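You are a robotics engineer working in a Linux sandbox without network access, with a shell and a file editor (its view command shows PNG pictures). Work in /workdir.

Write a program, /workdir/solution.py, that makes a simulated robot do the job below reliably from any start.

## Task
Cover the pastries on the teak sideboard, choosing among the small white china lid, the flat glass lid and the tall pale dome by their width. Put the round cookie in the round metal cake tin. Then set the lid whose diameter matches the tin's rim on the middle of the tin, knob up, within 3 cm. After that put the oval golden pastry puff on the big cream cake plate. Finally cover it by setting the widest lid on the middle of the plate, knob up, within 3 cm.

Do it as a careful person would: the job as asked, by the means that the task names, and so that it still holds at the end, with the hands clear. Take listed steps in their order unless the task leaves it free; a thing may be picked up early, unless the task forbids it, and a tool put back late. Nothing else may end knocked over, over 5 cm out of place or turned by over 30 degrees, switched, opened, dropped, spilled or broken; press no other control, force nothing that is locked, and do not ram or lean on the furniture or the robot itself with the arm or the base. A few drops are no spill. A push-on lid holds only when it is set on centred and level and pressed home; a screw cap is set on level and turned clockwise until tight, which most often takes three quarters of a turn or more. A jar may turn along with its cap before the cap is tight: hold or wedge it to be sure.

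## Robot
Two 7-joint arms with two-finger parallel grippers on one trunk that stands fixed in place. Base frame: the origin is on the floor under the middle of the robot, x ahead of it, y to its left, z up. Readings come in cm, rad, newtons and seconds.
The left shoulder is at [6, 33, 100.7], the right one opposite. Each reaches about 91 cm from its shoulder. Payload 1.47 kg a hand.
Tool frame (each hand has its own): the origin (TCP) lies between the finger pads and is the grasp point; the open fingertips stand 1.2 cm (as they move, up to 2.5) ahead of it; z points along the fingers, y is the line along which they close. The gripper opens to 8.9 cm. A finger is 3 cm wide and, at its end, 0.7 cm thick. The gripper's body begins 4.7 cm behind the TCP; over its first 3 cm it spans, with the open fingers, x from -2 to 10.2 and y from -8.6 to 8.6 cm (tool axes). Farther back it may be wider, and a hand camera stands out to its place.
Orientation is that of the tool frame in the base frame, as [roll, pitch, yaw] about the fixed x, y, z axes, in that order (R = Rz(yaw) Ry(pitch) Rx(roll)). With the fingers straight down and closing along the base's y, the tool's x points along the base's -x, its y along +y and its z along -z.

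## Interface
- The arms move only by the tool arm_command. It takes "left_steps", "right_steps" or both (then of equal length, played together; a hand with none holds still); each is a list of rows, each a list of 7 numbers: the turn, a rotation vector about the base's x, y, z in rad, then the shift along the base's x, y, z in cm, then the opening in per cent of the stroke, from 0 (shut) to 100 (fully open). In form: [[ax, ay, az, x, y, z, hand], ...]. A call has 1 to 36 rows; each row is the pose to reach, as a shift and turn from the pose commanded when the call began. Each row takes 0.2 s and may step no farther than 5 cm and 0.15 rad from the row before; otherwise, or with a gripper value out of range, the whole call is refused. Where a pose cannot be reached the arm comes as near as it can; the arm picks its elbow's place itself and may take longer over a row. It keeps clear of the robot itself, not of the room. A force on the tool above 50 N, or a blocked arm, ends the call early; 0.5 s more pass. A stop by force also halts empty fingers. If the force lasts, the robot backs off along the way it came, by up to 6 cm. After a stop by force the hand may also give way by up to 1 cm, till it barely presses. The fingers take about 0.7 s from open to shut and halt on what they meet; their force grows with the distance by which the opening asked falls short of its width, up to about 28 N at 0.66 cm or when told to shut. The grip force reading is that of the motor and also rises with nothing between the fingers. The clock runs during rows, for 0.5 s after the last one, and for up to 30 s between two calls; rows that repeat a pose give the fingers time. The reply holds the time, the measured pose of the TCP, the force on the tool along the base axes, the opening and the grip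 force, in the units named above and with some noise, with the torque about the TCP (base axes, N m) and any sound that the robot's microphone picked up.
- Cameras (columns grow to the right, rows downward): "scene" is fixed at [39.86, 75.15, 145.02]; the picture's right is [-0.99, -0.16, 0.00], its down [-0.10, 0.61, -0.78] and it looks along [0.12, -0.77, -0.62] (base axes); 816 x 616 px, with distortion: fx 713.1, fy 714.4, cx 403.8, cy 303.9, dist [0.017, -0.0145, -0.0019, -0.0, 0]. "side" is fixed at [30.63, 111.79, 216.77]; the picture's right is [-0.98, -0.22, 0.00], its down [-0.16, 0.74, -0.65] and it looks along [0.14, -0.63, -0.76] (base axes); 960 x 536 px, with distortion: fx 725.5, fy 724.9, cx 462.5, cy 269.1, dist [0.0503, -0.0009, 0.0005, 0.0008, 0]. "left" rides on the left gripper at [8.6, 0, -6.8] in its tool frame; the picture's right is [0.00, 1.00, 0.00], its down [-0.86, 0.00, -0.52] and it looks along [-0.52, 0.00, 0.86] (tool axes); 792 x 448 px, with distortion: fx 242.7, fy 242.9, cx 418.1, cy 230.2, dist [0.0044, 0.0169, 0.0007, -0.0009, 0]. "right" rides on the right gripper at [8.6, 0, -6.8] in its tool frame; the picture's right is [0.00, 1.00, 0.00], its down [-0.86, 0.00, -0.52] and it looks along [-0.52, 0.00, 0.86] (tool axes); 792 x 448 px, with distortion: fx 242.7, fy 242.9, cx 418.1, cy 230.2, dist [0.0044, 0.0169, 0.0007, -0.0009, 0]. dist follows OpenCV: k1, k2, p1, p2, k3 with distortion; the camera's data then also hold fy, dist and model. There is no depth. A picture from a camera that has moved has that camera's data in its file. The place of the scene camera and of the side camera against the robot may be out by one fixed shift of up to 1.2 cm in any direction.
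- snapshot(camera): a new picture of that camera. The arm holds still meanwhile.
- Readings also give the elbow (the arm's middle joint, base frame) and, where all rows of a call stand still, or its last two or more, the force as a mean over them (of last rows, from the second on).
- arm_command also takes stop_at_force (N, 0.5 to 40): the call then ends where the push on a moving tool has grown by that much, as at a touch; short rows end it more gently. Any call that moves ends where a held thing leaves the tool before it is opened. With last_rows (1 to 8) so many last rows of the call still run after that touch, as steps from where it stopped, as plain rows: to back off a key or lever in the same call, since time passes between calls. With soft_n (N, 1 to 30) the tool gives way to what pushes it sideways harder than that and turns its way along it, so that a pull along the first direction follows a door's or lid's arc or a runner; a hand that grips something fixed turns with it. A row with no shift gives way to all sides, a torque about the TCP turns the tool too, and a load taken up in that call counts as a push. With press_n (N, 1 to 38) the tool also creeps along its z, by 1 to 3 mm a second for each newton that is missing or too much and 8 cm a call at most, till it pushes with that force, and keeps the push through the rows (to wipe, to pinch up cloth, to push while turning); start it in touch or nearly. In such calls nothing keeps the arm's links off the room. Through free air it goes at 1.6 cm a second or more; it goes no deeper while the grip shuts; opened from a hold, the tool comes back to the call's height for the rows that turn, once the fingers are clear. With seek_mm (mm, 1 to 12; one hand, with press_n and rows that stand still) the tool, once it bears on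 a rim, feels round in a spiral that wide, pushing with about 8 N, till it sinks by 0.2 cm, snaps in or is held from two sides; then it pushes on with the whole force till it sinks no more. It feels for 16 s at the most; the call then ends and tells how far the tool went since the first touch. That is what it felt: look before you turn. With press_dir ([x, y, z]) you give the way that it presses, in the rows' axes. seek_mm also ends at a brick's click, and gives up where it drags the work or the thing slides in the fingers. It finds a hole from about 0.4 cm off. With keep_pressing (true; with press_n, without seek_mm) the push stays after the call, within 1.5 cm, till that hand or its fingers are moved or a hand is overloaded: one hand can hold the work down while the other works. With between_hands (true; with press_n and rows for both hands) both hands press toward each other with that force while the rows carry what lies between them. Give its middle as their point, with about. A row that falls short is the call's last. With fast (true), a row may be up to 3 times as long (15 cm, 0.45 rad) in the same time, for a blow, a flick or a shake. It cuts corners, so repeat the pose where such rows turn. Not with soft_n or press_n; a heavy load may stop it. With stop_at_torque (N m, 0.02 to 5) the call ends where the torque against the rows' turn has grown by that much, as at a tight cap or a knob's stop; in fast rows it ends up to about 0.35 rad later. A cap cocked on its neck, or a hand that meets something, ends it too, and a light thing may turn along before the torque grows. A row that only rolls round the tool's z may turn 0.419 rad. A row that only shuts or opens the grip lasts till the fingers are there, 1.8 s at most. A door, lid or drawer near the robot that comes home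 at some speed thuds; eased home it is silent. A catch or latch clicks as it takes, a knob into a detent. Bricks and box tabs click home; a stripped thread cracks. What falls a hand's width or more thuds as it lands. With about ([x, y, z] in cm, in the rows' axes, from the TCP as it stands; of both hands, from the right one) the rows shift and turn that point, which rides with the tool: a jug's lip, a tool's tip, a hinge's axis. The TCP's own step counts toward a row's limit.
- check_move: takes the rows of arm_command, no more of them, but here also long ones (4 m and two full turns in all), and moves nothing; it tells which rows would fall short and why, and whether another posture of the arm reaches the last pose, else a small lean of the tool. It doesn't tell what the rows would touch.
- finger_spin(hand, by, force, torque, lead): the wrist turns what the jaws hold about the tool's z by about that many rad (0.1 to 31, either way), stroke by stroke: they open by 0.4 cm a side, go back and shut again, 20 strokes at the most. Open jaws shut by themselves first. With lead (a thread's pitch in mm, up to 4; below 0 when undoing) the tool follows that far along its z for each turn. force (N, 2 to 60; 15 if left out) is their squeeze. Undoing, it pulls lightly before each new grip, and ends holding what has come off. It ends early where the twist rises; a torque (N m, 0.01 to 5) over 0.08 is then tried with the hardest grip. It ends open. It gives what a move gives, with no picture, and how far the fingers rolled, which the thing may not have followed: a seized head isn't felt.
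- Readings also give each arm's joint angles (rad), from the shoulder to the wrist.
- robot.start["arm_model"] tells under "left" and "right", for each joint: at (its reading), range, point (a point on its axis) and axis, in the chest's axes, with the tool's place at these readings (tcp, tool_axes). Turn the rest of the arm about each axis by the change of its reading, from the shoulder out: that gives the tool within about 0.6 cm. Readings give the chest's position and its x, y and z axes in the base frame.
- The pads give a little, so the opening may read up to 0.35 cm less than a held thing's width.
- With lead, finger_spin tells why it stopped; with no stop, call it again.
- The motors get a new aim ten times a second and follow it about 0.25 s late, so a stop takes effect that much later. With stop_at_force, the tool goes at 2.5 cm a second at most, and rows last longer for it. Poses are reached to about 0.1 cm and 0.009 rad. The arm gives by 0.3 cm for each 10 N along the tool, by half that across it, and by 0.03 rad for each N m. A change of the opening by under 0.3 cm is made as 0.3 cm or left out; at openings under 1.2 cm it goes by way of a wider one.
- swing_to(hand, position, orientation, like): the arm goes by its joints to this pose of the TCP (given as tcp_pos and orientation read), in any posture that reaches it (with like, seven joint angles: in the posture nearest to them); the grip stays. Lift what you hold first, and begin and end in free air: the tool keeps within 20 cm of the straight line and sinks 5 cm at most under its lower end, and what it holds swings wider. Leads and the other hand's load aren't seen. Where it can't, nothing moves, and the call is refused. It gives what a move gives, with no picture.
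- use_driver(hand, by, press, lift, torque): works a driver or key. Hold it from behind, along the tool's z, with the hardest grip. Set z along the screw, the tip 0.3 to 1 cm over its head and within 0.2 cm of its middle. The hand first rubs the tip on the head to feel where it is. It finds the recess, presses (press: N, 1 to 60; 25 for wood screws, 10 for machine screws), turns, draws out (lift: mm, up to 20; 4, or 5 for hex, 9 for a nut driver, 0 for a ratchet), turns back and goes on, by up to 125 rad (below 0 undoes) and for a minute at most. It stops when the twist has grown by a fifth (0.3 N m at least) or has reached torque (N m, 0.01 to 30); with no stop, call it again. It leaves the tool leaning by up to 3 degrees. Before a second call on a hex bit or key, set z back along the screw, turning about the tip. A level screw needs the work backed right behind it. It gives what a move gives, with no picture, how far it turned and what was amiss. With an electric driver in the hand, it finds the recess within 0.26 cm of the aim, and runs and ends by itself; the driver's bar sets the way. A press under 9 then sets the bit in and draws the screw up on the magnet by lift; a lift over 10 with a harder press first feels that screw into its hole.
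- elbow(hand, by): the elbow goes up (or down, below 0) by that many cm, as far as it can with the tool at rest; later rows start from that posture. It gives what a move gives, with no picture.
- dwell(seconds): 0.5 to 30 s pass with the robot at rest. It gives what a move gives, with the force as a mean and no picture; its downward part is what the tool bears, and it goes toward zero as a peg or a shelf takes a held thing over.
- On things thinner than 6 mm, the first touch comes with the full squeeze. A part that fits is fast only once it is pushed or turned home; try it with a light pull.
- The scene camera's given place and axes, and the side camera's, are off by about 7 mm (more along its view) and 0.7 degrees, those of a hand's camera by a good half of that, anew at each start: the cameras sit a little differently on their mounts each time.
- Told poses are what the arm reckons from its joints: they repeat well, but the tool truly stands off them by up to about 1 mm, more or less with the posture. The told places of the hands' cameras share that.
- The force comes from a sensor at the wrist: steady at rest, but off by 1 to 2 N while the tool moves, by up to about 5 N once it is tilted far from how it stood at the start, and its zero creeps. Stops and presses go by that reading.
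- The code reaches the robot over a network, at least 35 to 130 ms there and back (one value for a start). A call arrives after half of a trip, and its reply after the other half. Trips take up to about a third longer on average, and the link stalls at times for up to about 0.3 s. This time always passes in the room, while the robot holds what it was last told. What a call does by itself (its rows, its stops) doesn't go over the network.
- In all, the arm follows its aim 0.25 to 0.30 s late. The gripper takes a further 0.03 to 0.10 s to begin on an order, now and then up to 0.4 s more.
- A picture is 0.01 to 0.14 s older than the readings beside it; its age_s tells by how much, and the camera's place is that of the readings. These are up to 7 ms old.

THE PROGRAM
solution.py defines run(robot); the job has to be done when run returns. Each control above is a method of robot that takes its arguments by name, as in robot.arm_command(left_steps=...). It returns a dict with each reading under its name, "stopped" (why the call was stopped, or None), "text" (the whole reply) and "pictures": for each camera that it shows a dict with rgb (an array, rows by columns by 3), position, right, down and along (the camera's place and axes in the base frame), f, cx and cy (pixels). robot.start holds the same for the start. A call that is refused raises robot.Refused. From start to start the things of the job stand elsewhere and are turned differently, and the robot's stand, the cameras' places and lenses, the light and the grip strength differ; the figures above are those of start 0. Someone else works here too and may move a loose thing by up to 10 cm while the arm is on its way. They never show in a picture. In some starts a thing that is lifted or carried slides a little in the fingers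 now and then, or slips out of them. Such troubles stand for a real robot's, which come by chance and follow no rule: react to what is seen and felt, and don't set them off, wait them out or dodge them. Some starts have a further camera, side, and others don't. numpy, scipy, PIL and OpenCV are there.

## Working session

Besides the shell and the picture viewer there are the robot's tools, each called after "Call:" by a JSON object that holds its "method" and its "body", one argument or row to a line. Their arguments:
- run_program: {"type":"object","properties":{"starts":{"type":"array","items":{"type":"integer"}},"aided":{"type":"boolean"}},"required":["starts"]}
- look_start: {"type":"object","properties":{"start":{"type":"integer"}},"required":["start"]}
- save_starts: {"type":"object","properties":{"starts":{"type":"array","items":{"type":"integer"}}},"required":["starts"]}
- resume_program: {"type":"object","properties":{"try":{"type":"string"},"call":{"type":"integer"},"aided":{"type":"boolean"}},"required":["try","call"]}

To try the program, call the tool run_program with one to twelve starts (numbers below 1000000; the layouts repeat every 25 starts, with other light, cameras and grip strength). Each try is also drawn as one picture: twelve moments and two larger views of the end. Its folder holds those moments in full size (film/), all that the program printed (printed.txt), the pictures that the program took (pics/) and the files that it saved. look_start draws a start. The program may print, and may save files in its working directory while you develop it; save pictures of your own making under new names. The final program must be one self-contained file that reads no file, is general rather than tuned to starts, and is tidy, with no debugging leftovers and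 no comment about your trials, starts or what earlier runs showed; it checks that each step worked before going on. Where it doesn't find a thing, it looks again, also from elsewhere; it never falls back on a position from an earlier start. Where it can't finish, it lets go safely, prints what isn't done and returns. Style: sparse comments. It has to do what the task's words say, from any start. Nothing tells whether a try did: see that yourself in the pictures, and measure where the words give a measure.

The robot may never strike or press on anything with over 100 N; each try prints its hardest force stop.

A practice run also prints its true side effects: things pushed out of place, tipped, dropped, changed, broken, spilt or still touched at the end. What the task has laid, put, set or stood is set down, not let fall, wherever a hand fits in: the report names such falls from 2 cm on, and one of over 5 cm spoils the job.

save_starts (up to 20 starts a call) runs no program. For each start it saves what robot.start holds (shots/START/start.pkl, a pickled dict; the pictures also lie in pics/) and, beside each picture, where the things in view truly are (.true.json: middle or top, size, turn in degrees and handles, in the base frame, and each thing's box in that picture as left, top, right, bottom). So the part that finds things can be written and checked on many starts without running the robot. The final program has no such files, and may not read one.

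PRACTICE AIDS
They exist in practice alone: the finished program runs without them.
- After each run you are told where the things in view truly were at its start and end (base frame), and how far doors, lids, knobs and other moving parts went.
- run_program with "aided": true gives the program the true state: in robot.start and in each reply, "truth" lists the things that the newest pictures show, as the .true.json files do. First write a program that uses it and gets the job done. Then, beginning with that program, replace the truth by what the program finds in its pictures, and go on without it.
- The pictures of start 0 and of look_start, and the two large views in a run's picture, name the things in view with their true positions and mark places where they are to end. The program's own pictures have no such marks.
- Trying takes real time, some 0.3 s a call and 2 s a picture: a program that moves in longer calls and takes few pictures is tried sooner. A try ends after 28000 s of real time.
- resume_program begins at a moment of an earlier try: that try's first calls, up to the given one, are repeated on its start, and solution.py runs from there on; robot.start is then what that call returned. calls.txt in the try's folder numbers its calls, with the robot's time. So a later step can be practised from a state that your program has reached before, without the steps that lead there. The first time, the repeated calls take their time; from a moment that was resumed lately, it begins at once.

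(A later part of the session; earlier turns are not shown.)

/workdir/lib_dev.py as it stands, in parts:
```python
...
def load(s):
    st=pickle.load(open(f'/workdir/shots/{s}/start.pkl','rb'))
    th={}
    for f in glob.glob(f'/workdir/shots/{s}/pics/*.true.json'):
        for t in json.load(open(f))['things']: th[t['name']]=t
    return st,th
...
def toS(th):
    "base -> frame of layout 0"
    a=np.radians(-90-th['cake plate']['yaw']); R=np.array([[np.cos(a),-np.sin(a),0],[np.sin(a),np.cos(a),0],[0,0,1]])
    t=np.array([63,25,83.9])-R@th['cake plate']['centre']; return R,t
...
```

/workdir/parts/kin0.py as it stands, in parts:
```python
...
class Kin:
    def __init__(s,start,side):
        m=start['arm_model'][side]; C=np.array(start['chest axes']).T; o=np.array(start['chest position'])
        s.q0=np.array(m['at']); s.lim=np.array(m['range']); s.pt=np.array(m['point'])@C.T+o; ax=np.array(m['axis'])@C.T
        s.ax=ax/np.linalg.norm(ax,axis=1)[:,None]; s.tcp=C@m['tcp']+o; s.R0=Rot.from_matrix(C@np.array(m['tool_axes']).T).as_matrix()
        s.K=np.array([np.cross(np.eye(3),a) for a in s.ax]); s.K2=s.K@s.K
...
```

View /workdir/v/m.png

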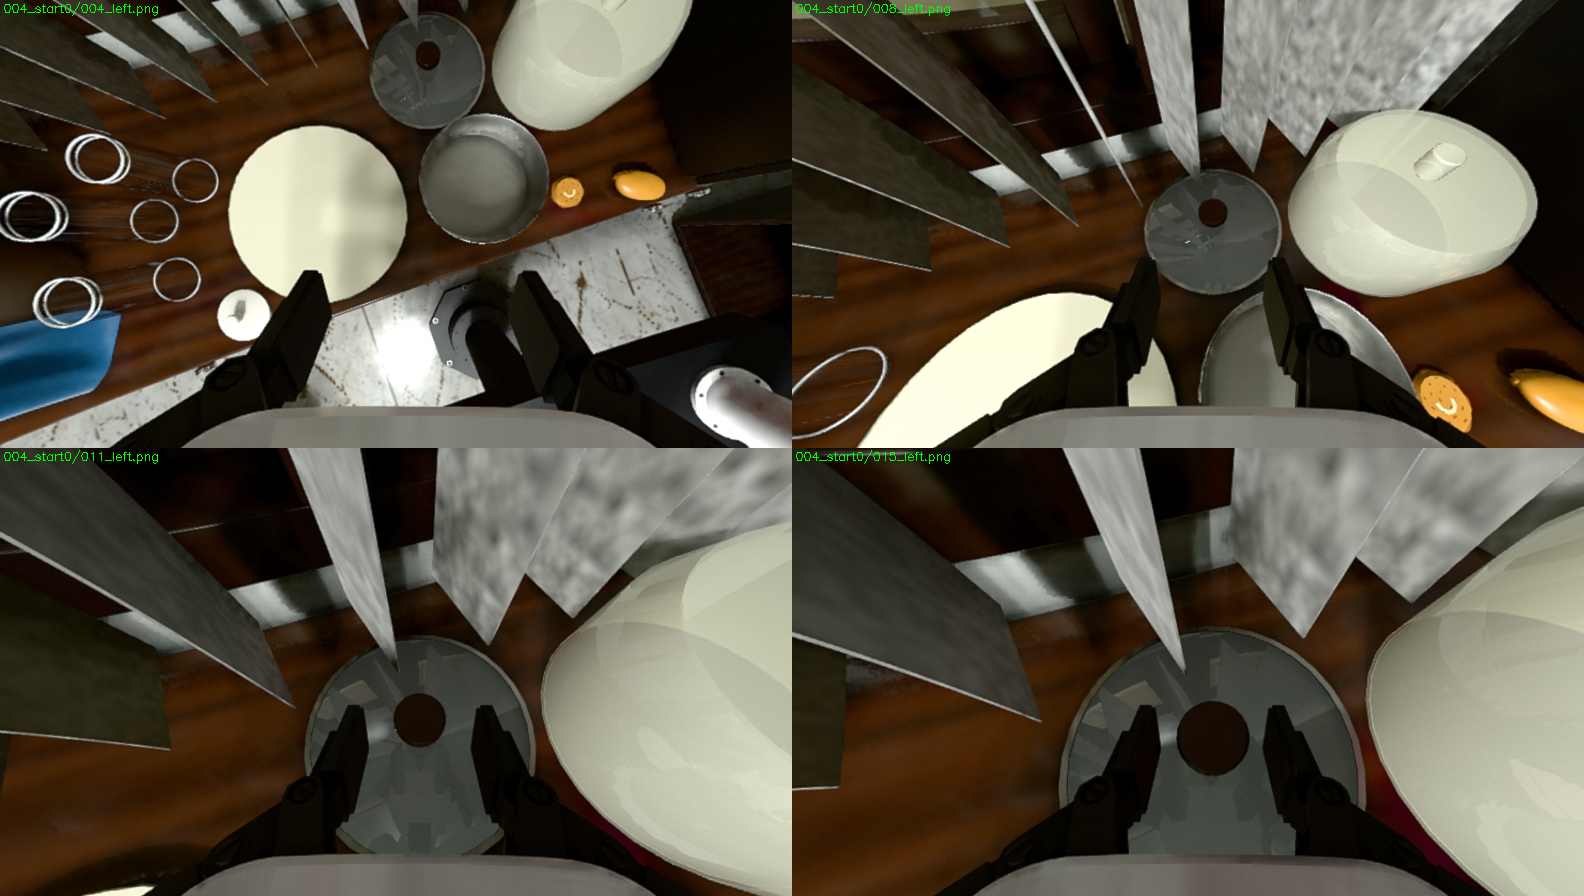

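View /workdir/v/m2.png

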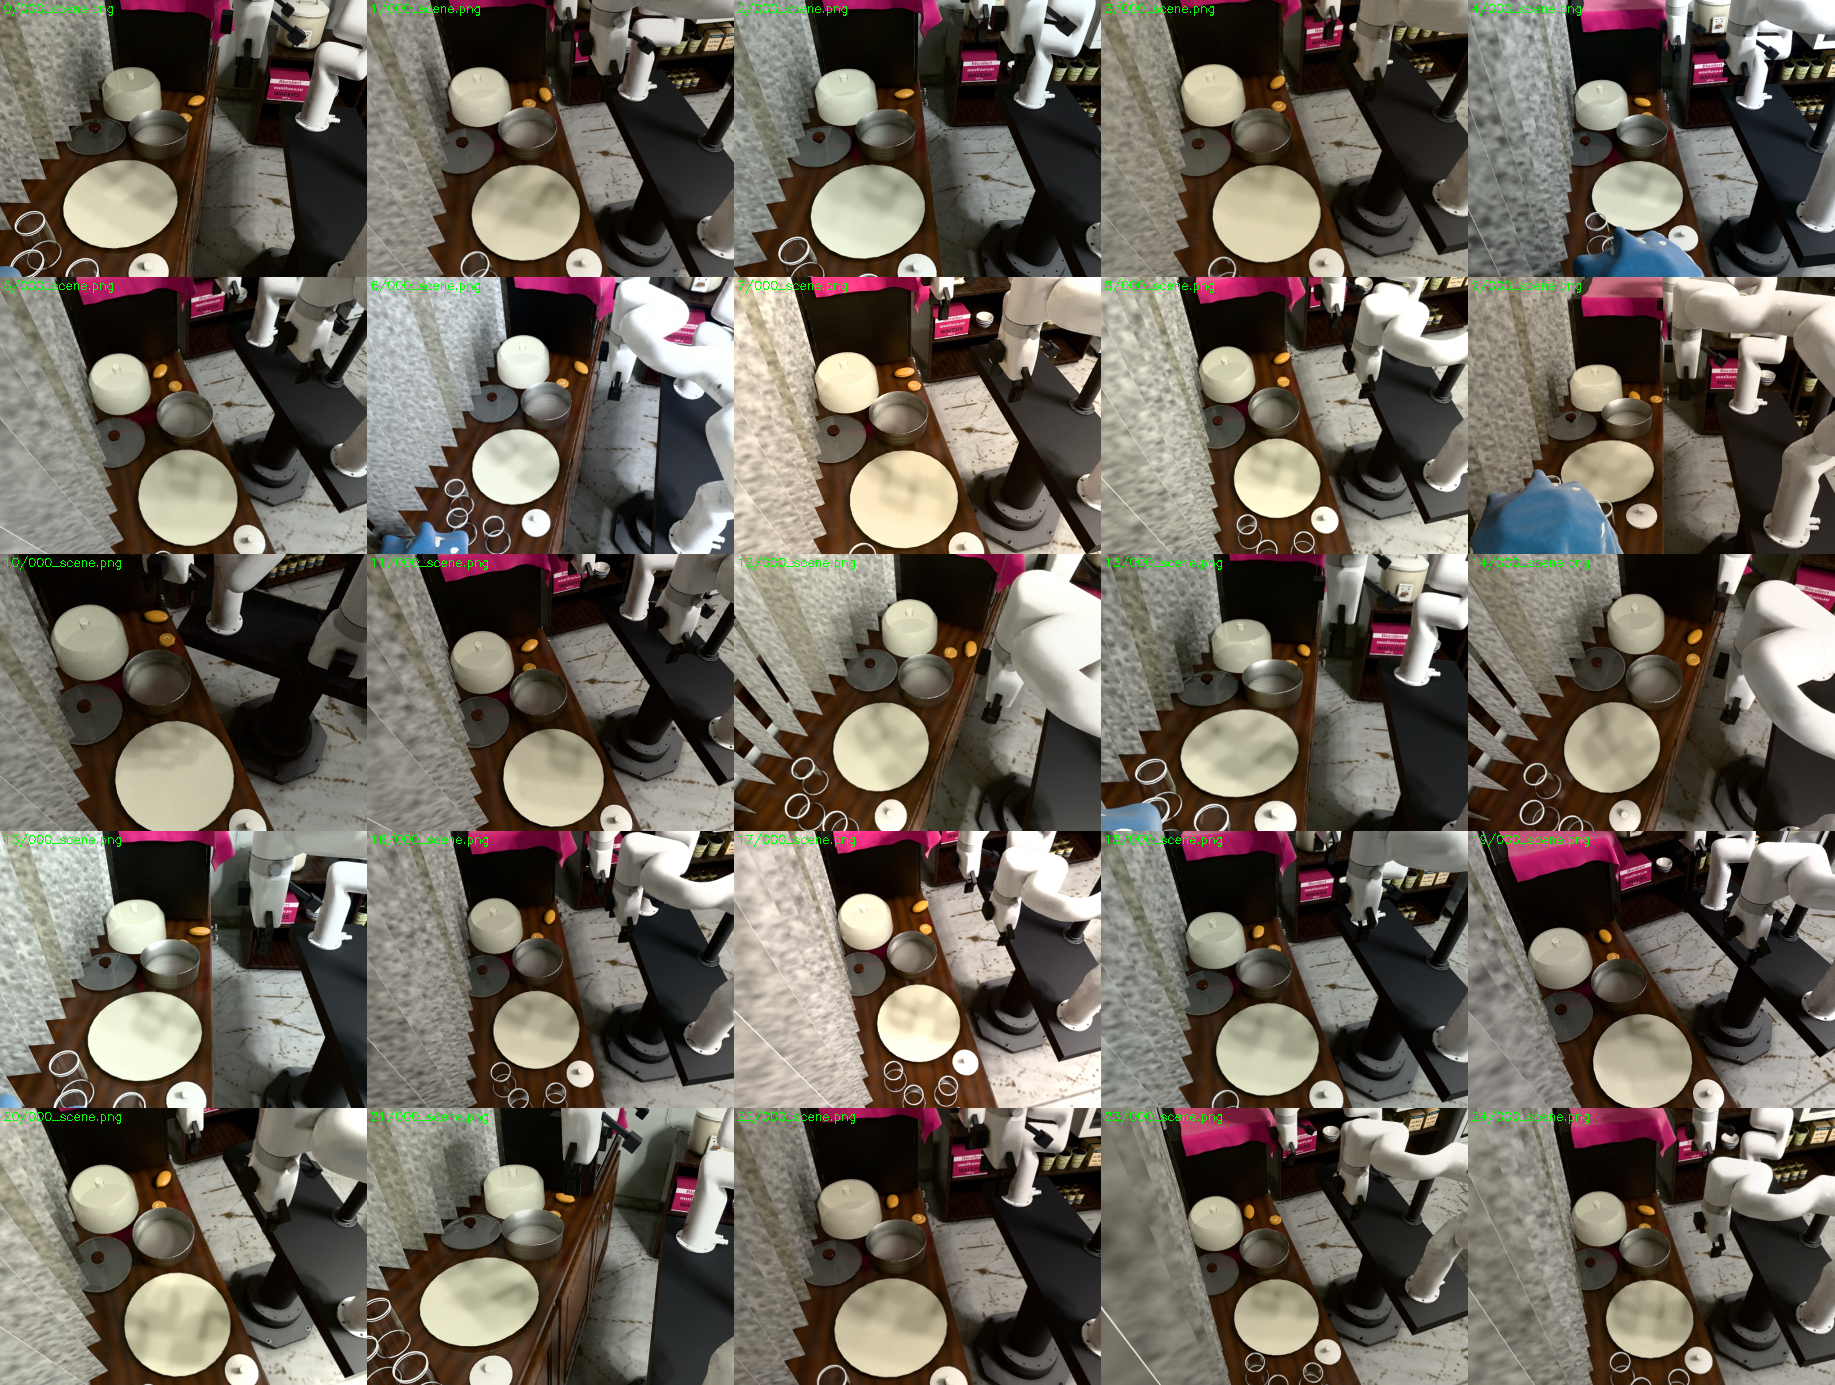

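```bash
cd /workdir; for s in 25 50; do echo == $s; sed -n 1,16p runs/006_start$s/printed.txt | sed -E 's/ q=.*el=[^]]*\]//; s/T=[^]]*\]//' | cut -c1-190; done; python3 - <<'E'
from lib_dev import *
st,th=load(0)
for n,t in th.items(): print(n,{k:v for k,v in t.items() if k not in('name','box')})
E
ls runs/006_start25/film
```

```text
== 25
variant 1
hover t=5.0 right p=[ 53.19 -13.76  97.05] az=60.3 tilt=-0.2 F=[0.0, 0.1, 0.4]  gap=8.88 grip=0.0 stop=None
grip t=6.0 right p=[ 53.08 -13.65  96.98] az=60.3 tilt=-0.3 F=[0.1, 0.1, 0.0]  gap=6.19 grip=0.0 stop=None
 t=7.2 right p=[ 53.18 -13.65  87.04] az=60.3 tilt=-0.1 F=[0.0, 0.1, 0.1]  gap=6.19 grip=0.1 stop=None
at t=8.4 right p=[ 53.11 -13.69  85.49] az=60.2 tilt=-0.1 F=[0.0, 0.0, 0.0]  gap=6.19 grip=0.0 stop=None
grip t=9.5 right p=[ 53.11 -13.69  85.51] az=60.2 tilt=-0.1 F=[0.0, 0.1, 0.0]  gap=4.97 grip=10.8 stop=None
lifted t=11.3 right p=[ 53.07 -13.66  94.54] az=60.3 tilt=-0.1 F=[-0.1, 0.1, -0.2]  gap=4.97 grip=10.9 stop=None
   truth cashew cookie ([53.0, -13.6, 92.5], 82.0, 0, [92.0, 92.9])
 t=13.9 right p=[59.04 -0.02 87.51] az=60.3 tilt=-0.1 F=[0.2, 0.2, -0.2]  gap=4.97 grip=10.4 stop=None
down t=16.3 right p=[59.04 -0.01 85.87] az=60.3 tilt=-0.1 F=[-0.1, 0.0, 0.2]  gap=4.97 grip=10.8 stop=stopped in row 9 (right hand): the force on the tool changed by as much as was asked; th
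grip t=17.2 right p=[59.04 -0.01 85.86] az=60.3 tilt=-0.1 F=[-0.1, 0.0, 0.0]  gap=5.83 grip=0.0 stop=None
   truth cashew cookie ([58.9, 0.0, 83.7], 82.0, 0, [83.3, 84.2])
   truth round cake tin ([59.0, 0.0, 86.0], -90.0, 0, [83.0, 89.0])
away t=21.4 right p=[ 35.99 -19.96 107.97] az=59.8 tilt=-0.1 F=[0.0, 0.2, 0.0]  gap=5.83 grip=0.0 stop=None
survey t=27.8 left p=[ 51.99  12.03 112.01] az=-19.7 tilt=30.8 F=[-0.4, 0.2, -0.4]  gap=8.88 grip=0.2 stop=None
grip t=28.7 left p=[ 51.97  12.02 111.98] az=-20.1 tilt=30.9 F=[-0.1, 0.5, 0.0]  gap=5.21 grip=0.1 stop=None
== 50
variant 2
hover t=5.1 right p=[ 53.17 -13.7   96.97] az=60.0 tilt=-0.1 F=[0.0, 0.4, -0.2]  gap=8.87 grip=0.0 stop=None
grip t=6.2 right p=[ 53.11 -13.73  96.96] az=60.0 tilt=-0.1 F=[0.3, 0.1, -0.5]  gap=6.19 grip=0.1 stop=None
 t=7.5 right p=[ 53.12 -13.64  87.07] az=60.0 tilt=-0.1 F=[-0.1, -0.4, 0.2]  gap=6.19 grip=0.1 stop=None
at t=8.7 right p=[ 53.08 -13.71  85.5 ] az=60.0 tilt=-0.1 F=[-0.3, -0.1, -0.1]  gap=6.19 grip=0.1 stop=None
grip t=9.8 right p=[ 53.15 -13.68  85.75] az=59.9 tilt=0.0 F=[-0.1, -0.8, 2.7]  gap=4.55 grip=0.9 stop=None
lifted t=11.6 right p=[ 53.1  -13.7   94.53] az=60.0 tilt=-0.1 F=[0.1, -0.2, -0.3]  gap=4.48 grip=0.0 stop=None
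   truth cashew cookie ([53.1, -13.7, 83.4], 82.0, 0, [83.0, 83.9])
 t=14.2 right p=[58.97  0.   87.55] az=60.0 tilt=-0.1 F=[0.2, -0.5, -0.2]  gap=4.48 grip=0.1 stop=None
down t=17.0 right p=[59.07  0.   85.55] az=60.0 tilt=-0.1 F=[0.0, 0.0, 0.6]  gap=4.48 grip=0.1 stop=stopped in row 10 (right hand): the force on the tool changed by as much as was asked; the
grip t=17.9 right p=[59.07  0.   85.55] az=60.0 tilt=-0.1 F=[0.2, 0.0, 0.1]  gap=5.8 grip=0.0 stop=None
   truth cashew cookie ([53.1, -13.7, 83.4], 82.0, 0, [83.0, 83.9])
   truth round cake tin ([59.0, 0.0, 86.0], -90.0, 0, [83.0, 89.0])
away t=21.5 right p=[ 35.91 -20.03 107.99] az=59.9 tilt=-0.1 F=[0.4, -0.3, 0.1]  gap=5.8 grip=0.1 stop=None
survey t=27.9 left p=[ 52.07  12.   111.99] az=-20.1 tilt=30.9 F=[-0.1, -0.3, 0.4]  gap=8.87 grip=0.1 stop=None
grip t=29.1 left p=[ 52.05  12.01 112.03] az=-20.1 tilt=30.8 F=[0.1, -0.3, 0.4]  gap=5.2 grip=0.1 stop=None
cashew cookie {'centre': [53.1, -13.7, 83.4], 'size': [4.8, 4.8, 0.9], 'yaw': 81.0, 'tilt': 0, 'foot_top_z': [83.0, 83.9]}
round cake tin {'centre': [59.0, 0.0, 86.0], 'size': [17.1, 18.0, 6.0], 'yaw': -90.0, 'tilt': 0, 'foot_top_z': [83.0, 89.0]}
glass pot lid {'centre': [79.0, 1.0, 85.2], 'size': [17.8, 17.8, 4.4], 'yaw': -90.0, 'tilt': 0, 'foot_top_z': [83.0, 87.4]}
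curry puff {'centre': [50.3, -23.5, 84.3], 'size': [6.8, 3.8, 2.5], 'yaw': -128.0, 'tilt': 0, 'foot_top_z': [83.0, 85.5]}
cake plate {'centre': [63.0, 25.0, 83.9], 'size': [25.9, 25.9, 1.8], 'yaw': -90.0, 'tilt': 0, 'foot_top_z': [83.0, 84.8]}
cake dome {'centre': [72.7, -19.0, 89.5], 'size': [19.8, 20.8, 13.1], 'yaw': -90.0, 'tilt': 0, 'foot_top_z': [83.0, 96.1]}
big black oven door {'centre': [48.0, -57.4, 103.1], 'handles': [[44.2, -57.3, 117.5]], 'moves': 'turns', 'axis': [0.0, -1.0, 0.0], 'pivot': [48.2, -61.0, 85.4], 'now': 0.0, 'shut_open': [0.0, 88.0]}
00_0s.png
01_11s.png
02_28s.png
03_33s.png
04_48s.png
05_51s.png
06_65s.png
07_71s.png
08_83s.png
09_92s.png
10_98s.png
11_100s.png
```

```bash
cd /workdir; grep -n -A4 "^hover" runs/006_start25/printed.txt | sed -n 7,40p | sed -E 's/ q=.*el=[^]]*\]//; s/T=[^]]*\]//' | cut -c1-230; python3 - <<'E'
from lib_dev import *
st,th=load(0)
print(st['arm_model']['left']['range'],st['arm_model']['right']['range']); print(st['arm_model']['left']['axis'],st['arm_model']['right']['axis'])
print({k:(v if k!='rgb' else v.shape) for k,v in st['pictures']['left'].items()})
for s in (10,35,60):
    st,th=load(s); R,t=toS(th); print(s,[ (R@st[h+'_tcp_pos']+t).round(1) for h in('left','right')],[st[h+'_tcp_pos'] for h in('left','right')])
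E
df -h /workdir | tail -1; cat runs/006_start25/calls.txt | head -20
```

```text
35:hover t=55.9 left p=[ 50.03 -11.73  98.95] az=51.9 tilt=-0.2 F=[-0.2, 0.2, -0.6]  gap=5.45 grip=0.0 stop=None
36- t=56.7 left p=[ 50.02 -11.69  99.  ] az=51.9 tilt=-0.2 F=[-0.1, 0.3, -0.3]  gap=5.45 grip=0.1 stop=None
37-at t=57.4 left p=[ 50.02 -11.69  99.  ] az=51.9 tilt=-0.2 F=[-0.1, 0.2, -0.4]  gap=5.45 grip=0.1 stop=None
38-grip t=58.8 left p=[ 50.02 -11.69  99.  ] az=51.9 tilt=-0.2 F=[-0.2, 0.2, -0.4]  gap=3.96 grip=0.1 stop=None
39-grip t=59.9 left p=[ 50.02 -11.69  98.99] az=51.9 tilt=-0.2 F=[-0.1, 0.2, -0.4]  gap=3.55 grip=0.1 stop=None
--
48:hover t=76.9 right p=[ 63.94 -15.65 105.36] az=4.5 tilt=47.8 F=[0.2, 0.6, -0.8]  gap=5.04 grip=0.1 stop=None
49- t=78.2 right p=[ 67.25 -13.71 102.42] az=8.2 tilt=48.0 F=[0.1, 0.6, -1.0]  gap=5.04 grip=0.0 stop=stopped in row 4 (right hand): the arm was blocked; the commanded pose is now the measured one
50-at t=81.4 right p=[ 68.77 -11.88  99.46] az=9.7 tilt=48.7 F=[0.3, 0.3, -0.7]  gap=5.04 grip=0.0 stop=stopped in row 3 (right hand): the arm was blocked (forearm on something outside); the commanded pose is now the measured one
51-grip t=82.8 right p=[ 68.8  -11.97  99.62] az=9.5 tilt=48.6 F=[0.2, 0.6, -0.9]  gap=0.0 grip=22.4 stop=None
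52-lifted t=85.1 right p=[ 69.24 -11.62  99.28] az=10.4 tilt=49.0 F=[-0.1, 1.7, -0.7]  gap=0.0 grip=22.6 stop=stopped in row 5 (right hand): the arm was blocked (forearm on something outside); the commanded pose is now the measure
[[-3.05433, 3.05433], [-2.02458, 2.05949], [-3.05433, 3.05433], [-0.05236, 3.15905], [-3.05433, 3.05433], [-1.65806, 3.10669], [-3.05433, 3.05433]] [[-3.05433, 3.05433], [-2.02458, 2.05949], [-3.05433, 3.05433], [-0.05236, 3.15905], [-3.05433, 3.05433], [-1.65806, 3.10669], [-3.05433, 3.05433]]
[[0.0, 0.0, -1.0], [0.7628, 0.6466, 0.0], [0.1927, -0.2273, -0.9546], [0.6132, 0.7874, -0.0637], [-0.7899, 0.6104, -0.058], [0.6115, 0.7913, -0.0005], [0.0005, 0.0003, 1.0]] [[0.0, 0.0, 1.0], [-0.8332, 0.553, 0.0], [-0.2554, -0.3849, 0.8869], [-0.6221, 0.7677, 0.154], [0.7764, 0.6303, -0.0059], [-0.6303, 0.7764, 0.0002], [-0.0001, 0.0002, -1.0]]
{'position': array([ 28.75,  11.77, 121.97]), 'right': array([-0.,  1.,  0.]), 'down': array([0.86, 0.  , 0.51]), 'along': array([ 0.51,  0.  , -0.86]), 'f': 242.7, 'cx': 418.1, 'cy': 230.2, 'fy': 242.9, 'dist': array([ 0.  ,  0.02,  0.  , -0.  ,  0.  ]), 'model': 'radial', 'age_s': 0.055, 'rgb': (448, 792, 3)}
10 [array([ 33.1,  27.3, 111.2]), array([ 52.9,  -6. , 110.8])] [[46.27, -0.56, 111.25], [36.73, -38.13, 110.78]]
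35 [array([ 26.3,  13.3, 117.7]), array([ 63. , -13.1, 116.9])] [[31.56, -5.67, 117.66], [38.82, -50.26, 116.91]]
60 [array([ 25.6,  14.2, 117.7]), array([ 64.3, -11.2, 112.5])] [[31.75, -4.46, 117.71], [41.13, -49.84, 112.52]]
/dev/vda        252G  1.7G   80G   3% /
1 5.0 s arm_command
2 6.0 s arm_command
3 6.0 s snapshot
4 7.2 s arm_command
5 8.4 s arm_command
6 9.5 s arm_command
7 11.3 s arm_command
8 11.3 s snapshot
9 13.9 s arm_command
10 16.3 s arm_command
11 17.2 s arm_command
12 17.3 s snapshot
13 21.4 s arm_command
14 27.8 s arm_command
15 28.7 s arm_command
16 31.6 s arm_command
17 33.0 s arm_command
18 34.2 s arm_command
19 41.3 s arm_command
20 41.4 s snapshot
```

```bash
mkdir -p /workdir/src; cd /workdir/src
cat > a_model.py <<'E'
"""Cookie into the tin, the matching lid on the tin, puff onto the plate, the widest lid over it.

Lengths are in cm, in the base frame. A pose is [x, y, z, roll, tilt, heading]: heading is where the
camera's side of the hand faces, tilt swings the fingers from straight down toward that heading.
"""
from dataclasses import dataclass

import cv2
import numpy as np
from scipy.spatial.transform import Rotation

HANDS = ("left", "right")
STROKE = 8.88
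TOP = 83.0
UP = np.array([0.0, 0, 1, 0, 0, 0])
HOPELESS = 150.0

# What the arms keep out of, as spans of depth behind the sideboard's front edge, of distance left of
# the oven's side, and of height.
FURNITURE = np.array([
    [37.2, 55, -60, 150, 86, 230],     # blind
    [1, 41, -55, 0, 83, 120],          # oven
    [-2, 3, -55, 6.7, 109, 119],       # its handle and the towel that hangs over it
    [-5, 2.5, -55, 2.7, 103, 119],
    [0.5, 33.5, -55, 2.2, 111, 120.5],
    [12, 33, 77, 90, 83, 95],          # drinking glasses
    [26, 33, 69.5, 77, 83, 95],
    [0, 45, 88, 150, 83, 145],         # covered appliance
])


class Stuck(Exception):
    """A step cannot go on as it was planned."""


@dataclass
class Thing:
    name: str
    colour: str
    rings: tuple            # level circles that outline it: (shift along its length, radius, height)
    radius: float
    height: float           # without the knob
    knob: tuple = None      # radius, top
    floor: float = None     # of a vessel
    pinch: tuple = None     # half length and half width of the part to hold, its height, lowest fingertip
    at: np.ndarray = None   # middle of its base
    yaw: float = 0.0
    width: float = None     # as measured

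    def solids(self):
        x, y, z = self.at
        hollow = 0 if self.floor is None else self.radius - (0.8 if self.height > 3 else 3)
        parts = [[x, y, z + self.height / 2, 0, 0, self.height / 2, self.radius, hollow]]
        if self.knob:
            parts.append([x, y, z + self.knob[1] / 2, 0, 0, self.knob[1] / 2, self.knob[0], 0])
        return parts

    def span(self, heading):
        """Width between fingers that close across this heading."""
        skew = heading - self.yaw
        return 2 * np.hypot(self.pinch[0] * np.sin(skew), self.pinch[1] * np.cos(skew))

    def opening(self, heading):
        return np.minimum(self.span(heading) + (3.0 if self.knob else 1.7), STROKE)


def known_things():
    puff = ((0, 1.9, 1.25), (1.2, 1.72, 1.25), (-1.2, 1.72, 1.25), (2.2, 1.2, 1.25), (-2.2, 1.2, 1.25),
            (1, 1.2, 2.1), (-1, 1.2, 2.1), (1, 1.2, 0.4), (-1, 1.2, 0.4), (0, 0.3, 2.5))
    dome = ((0, 10.15, 0), (0, 10.1, 4), (0, 9.3, 8), (0, 7.5, 10.6))
    return (
        Thing("cookie", "golden", ((0, 2.45, 0.1), (0, 2.0, 0.9)), 2.5, 0.9, pinch=(2.45, 2.45, 0.4, 0)),
        Thing("puff", "golden", puff, 3.4, 2.5, pinch=(3.4, 1.9, 1.25, 0.2)),
        Thing("tin", "grey", ((0, 8.78, 6),), 9.0, 6, floor=0.3),
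        Thing("plate", "pale", ((0, 12.95, 1.7),), 13.0, 1.8, floor=1.1),
        Thing("china lid", "pale", ((0, 4.05, 0.4),), 4.05, 1.5, knob=(0.9, 3), pinch=(0.9, 0.9, 2.5, 1.5)),
        Thing("glass lid", "grey", ((0, 8.9, 0.4),), 8.9, 0.6, knob=(1.75, 4.4), pinch=(1.75, 1.75, 3.8, 2.3)),
        Thing("dome", "pale", dome, 10.3, 10.6, knob=(1.2, 13.1), pinch=(1.2, 1.2, 12.4, 10.95)),
    )


def wrap(angle):
    return (angle + np.pi) % (2 * np.pi) - np.pi


def bundle(*parts):
    return np.stack(np.broadcast_arrays(*parts), -1).astype(float)


def tool_axes(pose):
    (cr, ct, ch), (sr, st, sh) = (np.moveaxis(f(pose[..., 3:]), -1, 0) for f in (np.cos, np.sin))
    x, y, z = bundle(ct * ch, ct * sh, st), bundle(sh, -ch, 0), bundle(st * ch, st * sh, -ct)
    cr, sr = cr[..., None], sr[..., None]
    return np.stack([x, cr * y + sr * z, cr * z - sr * y], -1)


def fingertip(gap):
    """How far the fingertips stand ahead of the TCP."""
    return np.sqrt(5.5 ** 2 - (gap / 2 - 0.89) ** 2) - 3


def grip_pose(thing, base, roll, tilt, heading, span):
    """Pose that holds a thing, `span` wide, whose base is at `base`."""
    pose = bundle(0, 0, 0, roll, tilt, heading)
    x, y, z = np.moveaxis(tool_axes(pose), -1, 0)
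    level, lowest = thing.pinch[2:]
    tips = lowest + 1.5 * np.abs(x[..., 2]) + (span / 2 + 0.7) * np.abs(y[..., 2])
    ahead = (tips - level) / z[..., 2] - fingertip(span)
    pose[..., :3] = base + bundle(0.9 * z[..., 0], 0.9 * z[..., 1], level) + z * ahead[..., None]
    return pose


def search(cost, low, high, guess=None, size=128, rounds=4):
    """Minimise a batched cost over a box by sampling ever closer round the best trials."""
    rng = np.random.default_rng(0)
    low, high = np.array(low, float), np.array(high, float)
    trials = rng.uniform(low, high, (2 * size, len(low)))
    if guess is not None:
        trials[0] = guess
    for shrink in 7 * 1.8 ** np.arange(rounds):
        costs = cost(trials)
        best = trials[np.argsort(costs)[:8]]
        noise = rng.normal(size=(size, len(low))) * (high - low) / shrink
        noise *= rng.random(noise.shape) < 0.6
        trials = np.r_[best, np.clip(np.repeat(best, size // 8, 0) + noise, low, high)]
    return best[0], costs.min()


class Room:
    """The sideboard's frame. Solids are [x, y, z, half depth, half length, half height, radius, hollow]."""

    def __init__(self, x, y, heading):
        self.corner, self.heading = np.array([x, y, 0.0]), heading
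        self.turn = Rotation.from_euler("z", heading).as_matrix()
        middle, half = (FURNITURE[:, 1::2] + FURNITURE[:, ::2]) / 2, (FURNITURE[:, 1::2] - FURNITURE[:, ::2]) / 2
        self.furniture = np.c_[self.to_base(middle), half, np.zeros((len(half), 2))]

    def to_base(self, points):
        return np.asarray(points, float) @ self.turn.T + self.corner

    def from_base(self, points):
        return (points - self.corner) @ self.turn

    def gaps(self, points, solid):
        """Level and upright distances of points from a solid."""
        u, v, w = np.moveaxis(np.abs((points - solid[:3].astype(points.dtype)) @ self.turn.astype(points.dtype)), -1, 0)
        depth, length, height, radius, hollow = solid[3:].tolist()
        if radius:
            away = np.hypot(u, v)
            return np.maximum(away - radius, hollow - away) if hollow else away - radius, w - height
        return outside(u - depth, v - length), w - height


def outside(a, b):
    return np.hypot(np.maximum(a, 0), np.maximum(b, 0)) + np.minimum(np.maximum(a, b), 0)


class Arm:
    """Kinematics of one arm, for batches of joint angles, and its bulk as spheres."""

    def __init__(self, start, hand):
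        model, chest = start["arm_model"][hand], np.array(start["chest axes"]).T
        self.side = 1 if hand == "left" else -1
        self.rest, self.limits = np.array(model["at"]), np.array(model["range"])
        self.points = np.array(model["point"]) @ chest.T + start["chest position"]
        self.axes = np.array(model["axis"]) @ chest.T
        self.axes /= np.linalg.norm(self.axes, axis=1, keepdims=True)
        self.tcp = chest @ model["tcp"] + start["chest position"]
        self.tool = Rotation.from_matrix(chest @ np.array(model["tool_axes"]).T).as_matrix()
        self.skews = np.array([np.cross(np.eye(3), axis) for axis in self.axes])

    def forward(self, joints):
        """TCP, tool axes, and a point and the axis of each joint."""
        angle = (joints - self.rest)[..., None, None]
        turns = np.eye(3) + np.sin(angle) * self.skews + (1 - np.cos(angle)) * (self.skews @ self.skews)
        for j in range(1, 7):
            turns[:, j] = turns[:, j - 1] @ turns[:, j]
        links = np.einsum("njab,jb->nja", turns, np.diff(np.r_[self.points, [self.tcp]], axis=0))
        ends = self.points[0] + np.cumsum(links, 1)
        return ends[:, 6], turns[:, 6] @ self.tool, ends - links, np.einsum("njab,jb->nja", turns, self.axes)

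    def follow(self, joints, poses):
        """Track paths [path, step, pose] by least joint motion, as the arm does; gives frames and misses."""
        joints = np.tile(joints, (len(poses), 1))
        frame, frames, misses = self.forward(joints), [], []
        for place, aim in zip(poses[..., :3].swapaxes(0, 1), tool_axes(poses).swapaxes(0, 1)):
            for last in (False, False, True):
                tcp, tool, points, axes = frame
                twist = aim @ tool.swapaxes(1, 2)
                error = np.c_[place - tcp, 12.5 * (twist - twist.swapaxes(1, 2))[:, [2, 0, 1], [1, 2, 0]]]
                if not last:
                    jacobian = np.concatenate([np.cross(axes, tcp[:, None] - points), 25 * axes], 2)
                    normal = jacobian.swapaxes(1, 2) @ jacobian + np.eye(6)
                    change = (jacobian @ np.linalg.solve(normal, error[..., None]))[..., 0]
                    change /= np.maximum(1, np.abs(change).max(1, keepdims=True) / 0.5)
                    joints = np.clip(joints + change, self.limits[:, 0] + 0.08, self.limits[:, 1] - 0.08)
                    frame = self.forward(joints)
            frames.append(frame)
            misses.append(np.linalg.norm(error, axis=1))
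        return [np.stack(part, 1) for part in zip(*frames)], np.stack(misses, 1)

    def spheres(self, frame, gap):
        """Middles [..., sphere, xyz] and radii of spheres that cover the fingers, hand and links."""
        tcp, tool, points, axes = frame
        half, tip = np.asarray(gap, float) / 2, fingertip(gap)
        hand = [(x, side * y, z, r) for side in (-1, 1) for x, y, z, r in (
            (0.85, half + 0.3, tip - 0.65, 0.65), (-0.85, half + 0.3, tip - 0.65, 0.65),
            (0.6, half + 0.5, tip - 2.3, 0.9), (-0.6, half + 0.5, tip - 2.3, 0.9), (0, half + 0.9, tip - 4, 1.4),
            (0, half + 2.5, tip - 6.1, 1.7), (0, half / 2 + 3, tip / 2 - 7.5, 1.6), (0, 3, -7.8, 2.6),
            (0, 2, -10.5, 3.7), (-4.6, 1.2, -10.5, 1.9))]
        hand += [(8.9, 0, -7.5, 2), (6, 0, -9.3, 1.2), (-3.6, 0, -13, 2.8)]
        hand += [(0, 0, -back, 4.3) for back in (14, 18, 22, 26)]
        local = np.stack([bundle(x, y, z + 0 * half) for x, y, z, _ in hand], -2)
        elbow, fore, wrist = points[..., 3, :], points[..., 4, :], points[..., 5, :]
        along = axes[..., 4, :] * np.sign(((elbow - fore) * axes[..., 4, :]).sum(-1, keepdims=True))
        bulge = self.bulge * axes[..., 5, :]
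        links = [(wrist + share * bulge, 4.7) for share in (-0.4, 0.3, 1)]
        links += [(fore + back * along + share * bulge, 4.7) for back, share in
                  ((5, 0.95), (10, 0.6), (14, 0.25), (18, 0), (23, 0), (28, 0))]
        links += [(elbow + shift * axes[..., 3, :], 6) for shift in (-6, 0, 6)]
        links += [(points[..., 0, :] * (1 - share) + points[..., 2, :] * share, 6) for share in (0, 0.35, 0.7)]
        middles = np.concatenate([tcp[..., None, :] + local @ tool.swapaxes(-1, -2),
                                  np.stack([middle for middle, _ in links], -2)], -2)
        return middles, np.array([part[-1] for part in hand + links])
E
cd ..; cat chk.py; python3 - <<'E'
from lib_dev import *
st,th=load(0)
for h in('left','right'): print(np.array(st['arm_model'][h]['point'])+st['chest position'],st['arm_model'][h]['tcp'])
E
```

```text
from lib_dev import *
import re,sys
exec(open('parts/kin0.py').read())
def parse(f):
    out=[]
    for l in open(f):
        m=re.search(r'^(\S*) t=\S+ (\w+) p=\[(.*?)\] az=(\S+) tilt=(\S+).*q=\[(.*?)\] el=\[(.*?)\]',l)
        if m: out.append((m[1],m[2],np.array(m[3].split(),float),float(m[4]),float(m[5]),np.array(m[6].split(','),float),np.array(m[7].split(','),float)))
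    return out
def track(k,q,way):
    p,R=k.fk(q)[:2]; p=p[0];R=R[0]
    for g,Q in way:
        g=np.array(g,float); w=Rot.from_matrix(Q@R.T).as_rotvec()
        for f in np.linspace(0,1,20)[1:]: q,e=k.ik(p+(g-p)*f,Rot.from_rotvec(w*f).as_matrix()@R,q,4)
        p,R=g,Q
    return q[0]
if __name__=='__main__':
    st,th=load(0); k=Kin(st,'left'); rad=np.radians
    L=parse('runs/004_start0/printed.txt'); q=k.q0
    for tag,h,p,az,t,qq,el in L:
        way=[(p,tool(rad(az),rad(t)))]
        if tag=='survey': way=[([40,14,118],tool(rad(258),0)),([45,14,116],tool(rad(-20),0))]+way
        q1=track(k,q,way); print(tag,q1,qq,k.fk(q1)[2][0,3],el,k.fk(qq)[0][0]-p); q=qq
[[  5.99  33.   100.69]
 [  5.99  33.   100.69]
 [  0.34  39.66 128.66]
 [  4.37  36.65 130.19]
 [ 31.37  16.41 139.9 ]
 [ 31.37  16.41 139.9 ]
 [ 37.38  11.76 130.19]] [37.38, 11.76, 14.52]
[[  5.99 -33.   100.69]
 [  5.99 -33.   100.69]
 [ -1.49 -44.28 126.68]
 [  2.39 -41.59 128.96]
 [ 29.77 -20.9  136.42]
 [ 29.77 -20.9  136.42]
 [ 35.67 -16.11 126.72]] [35.68, -16.11, 11.05]
```

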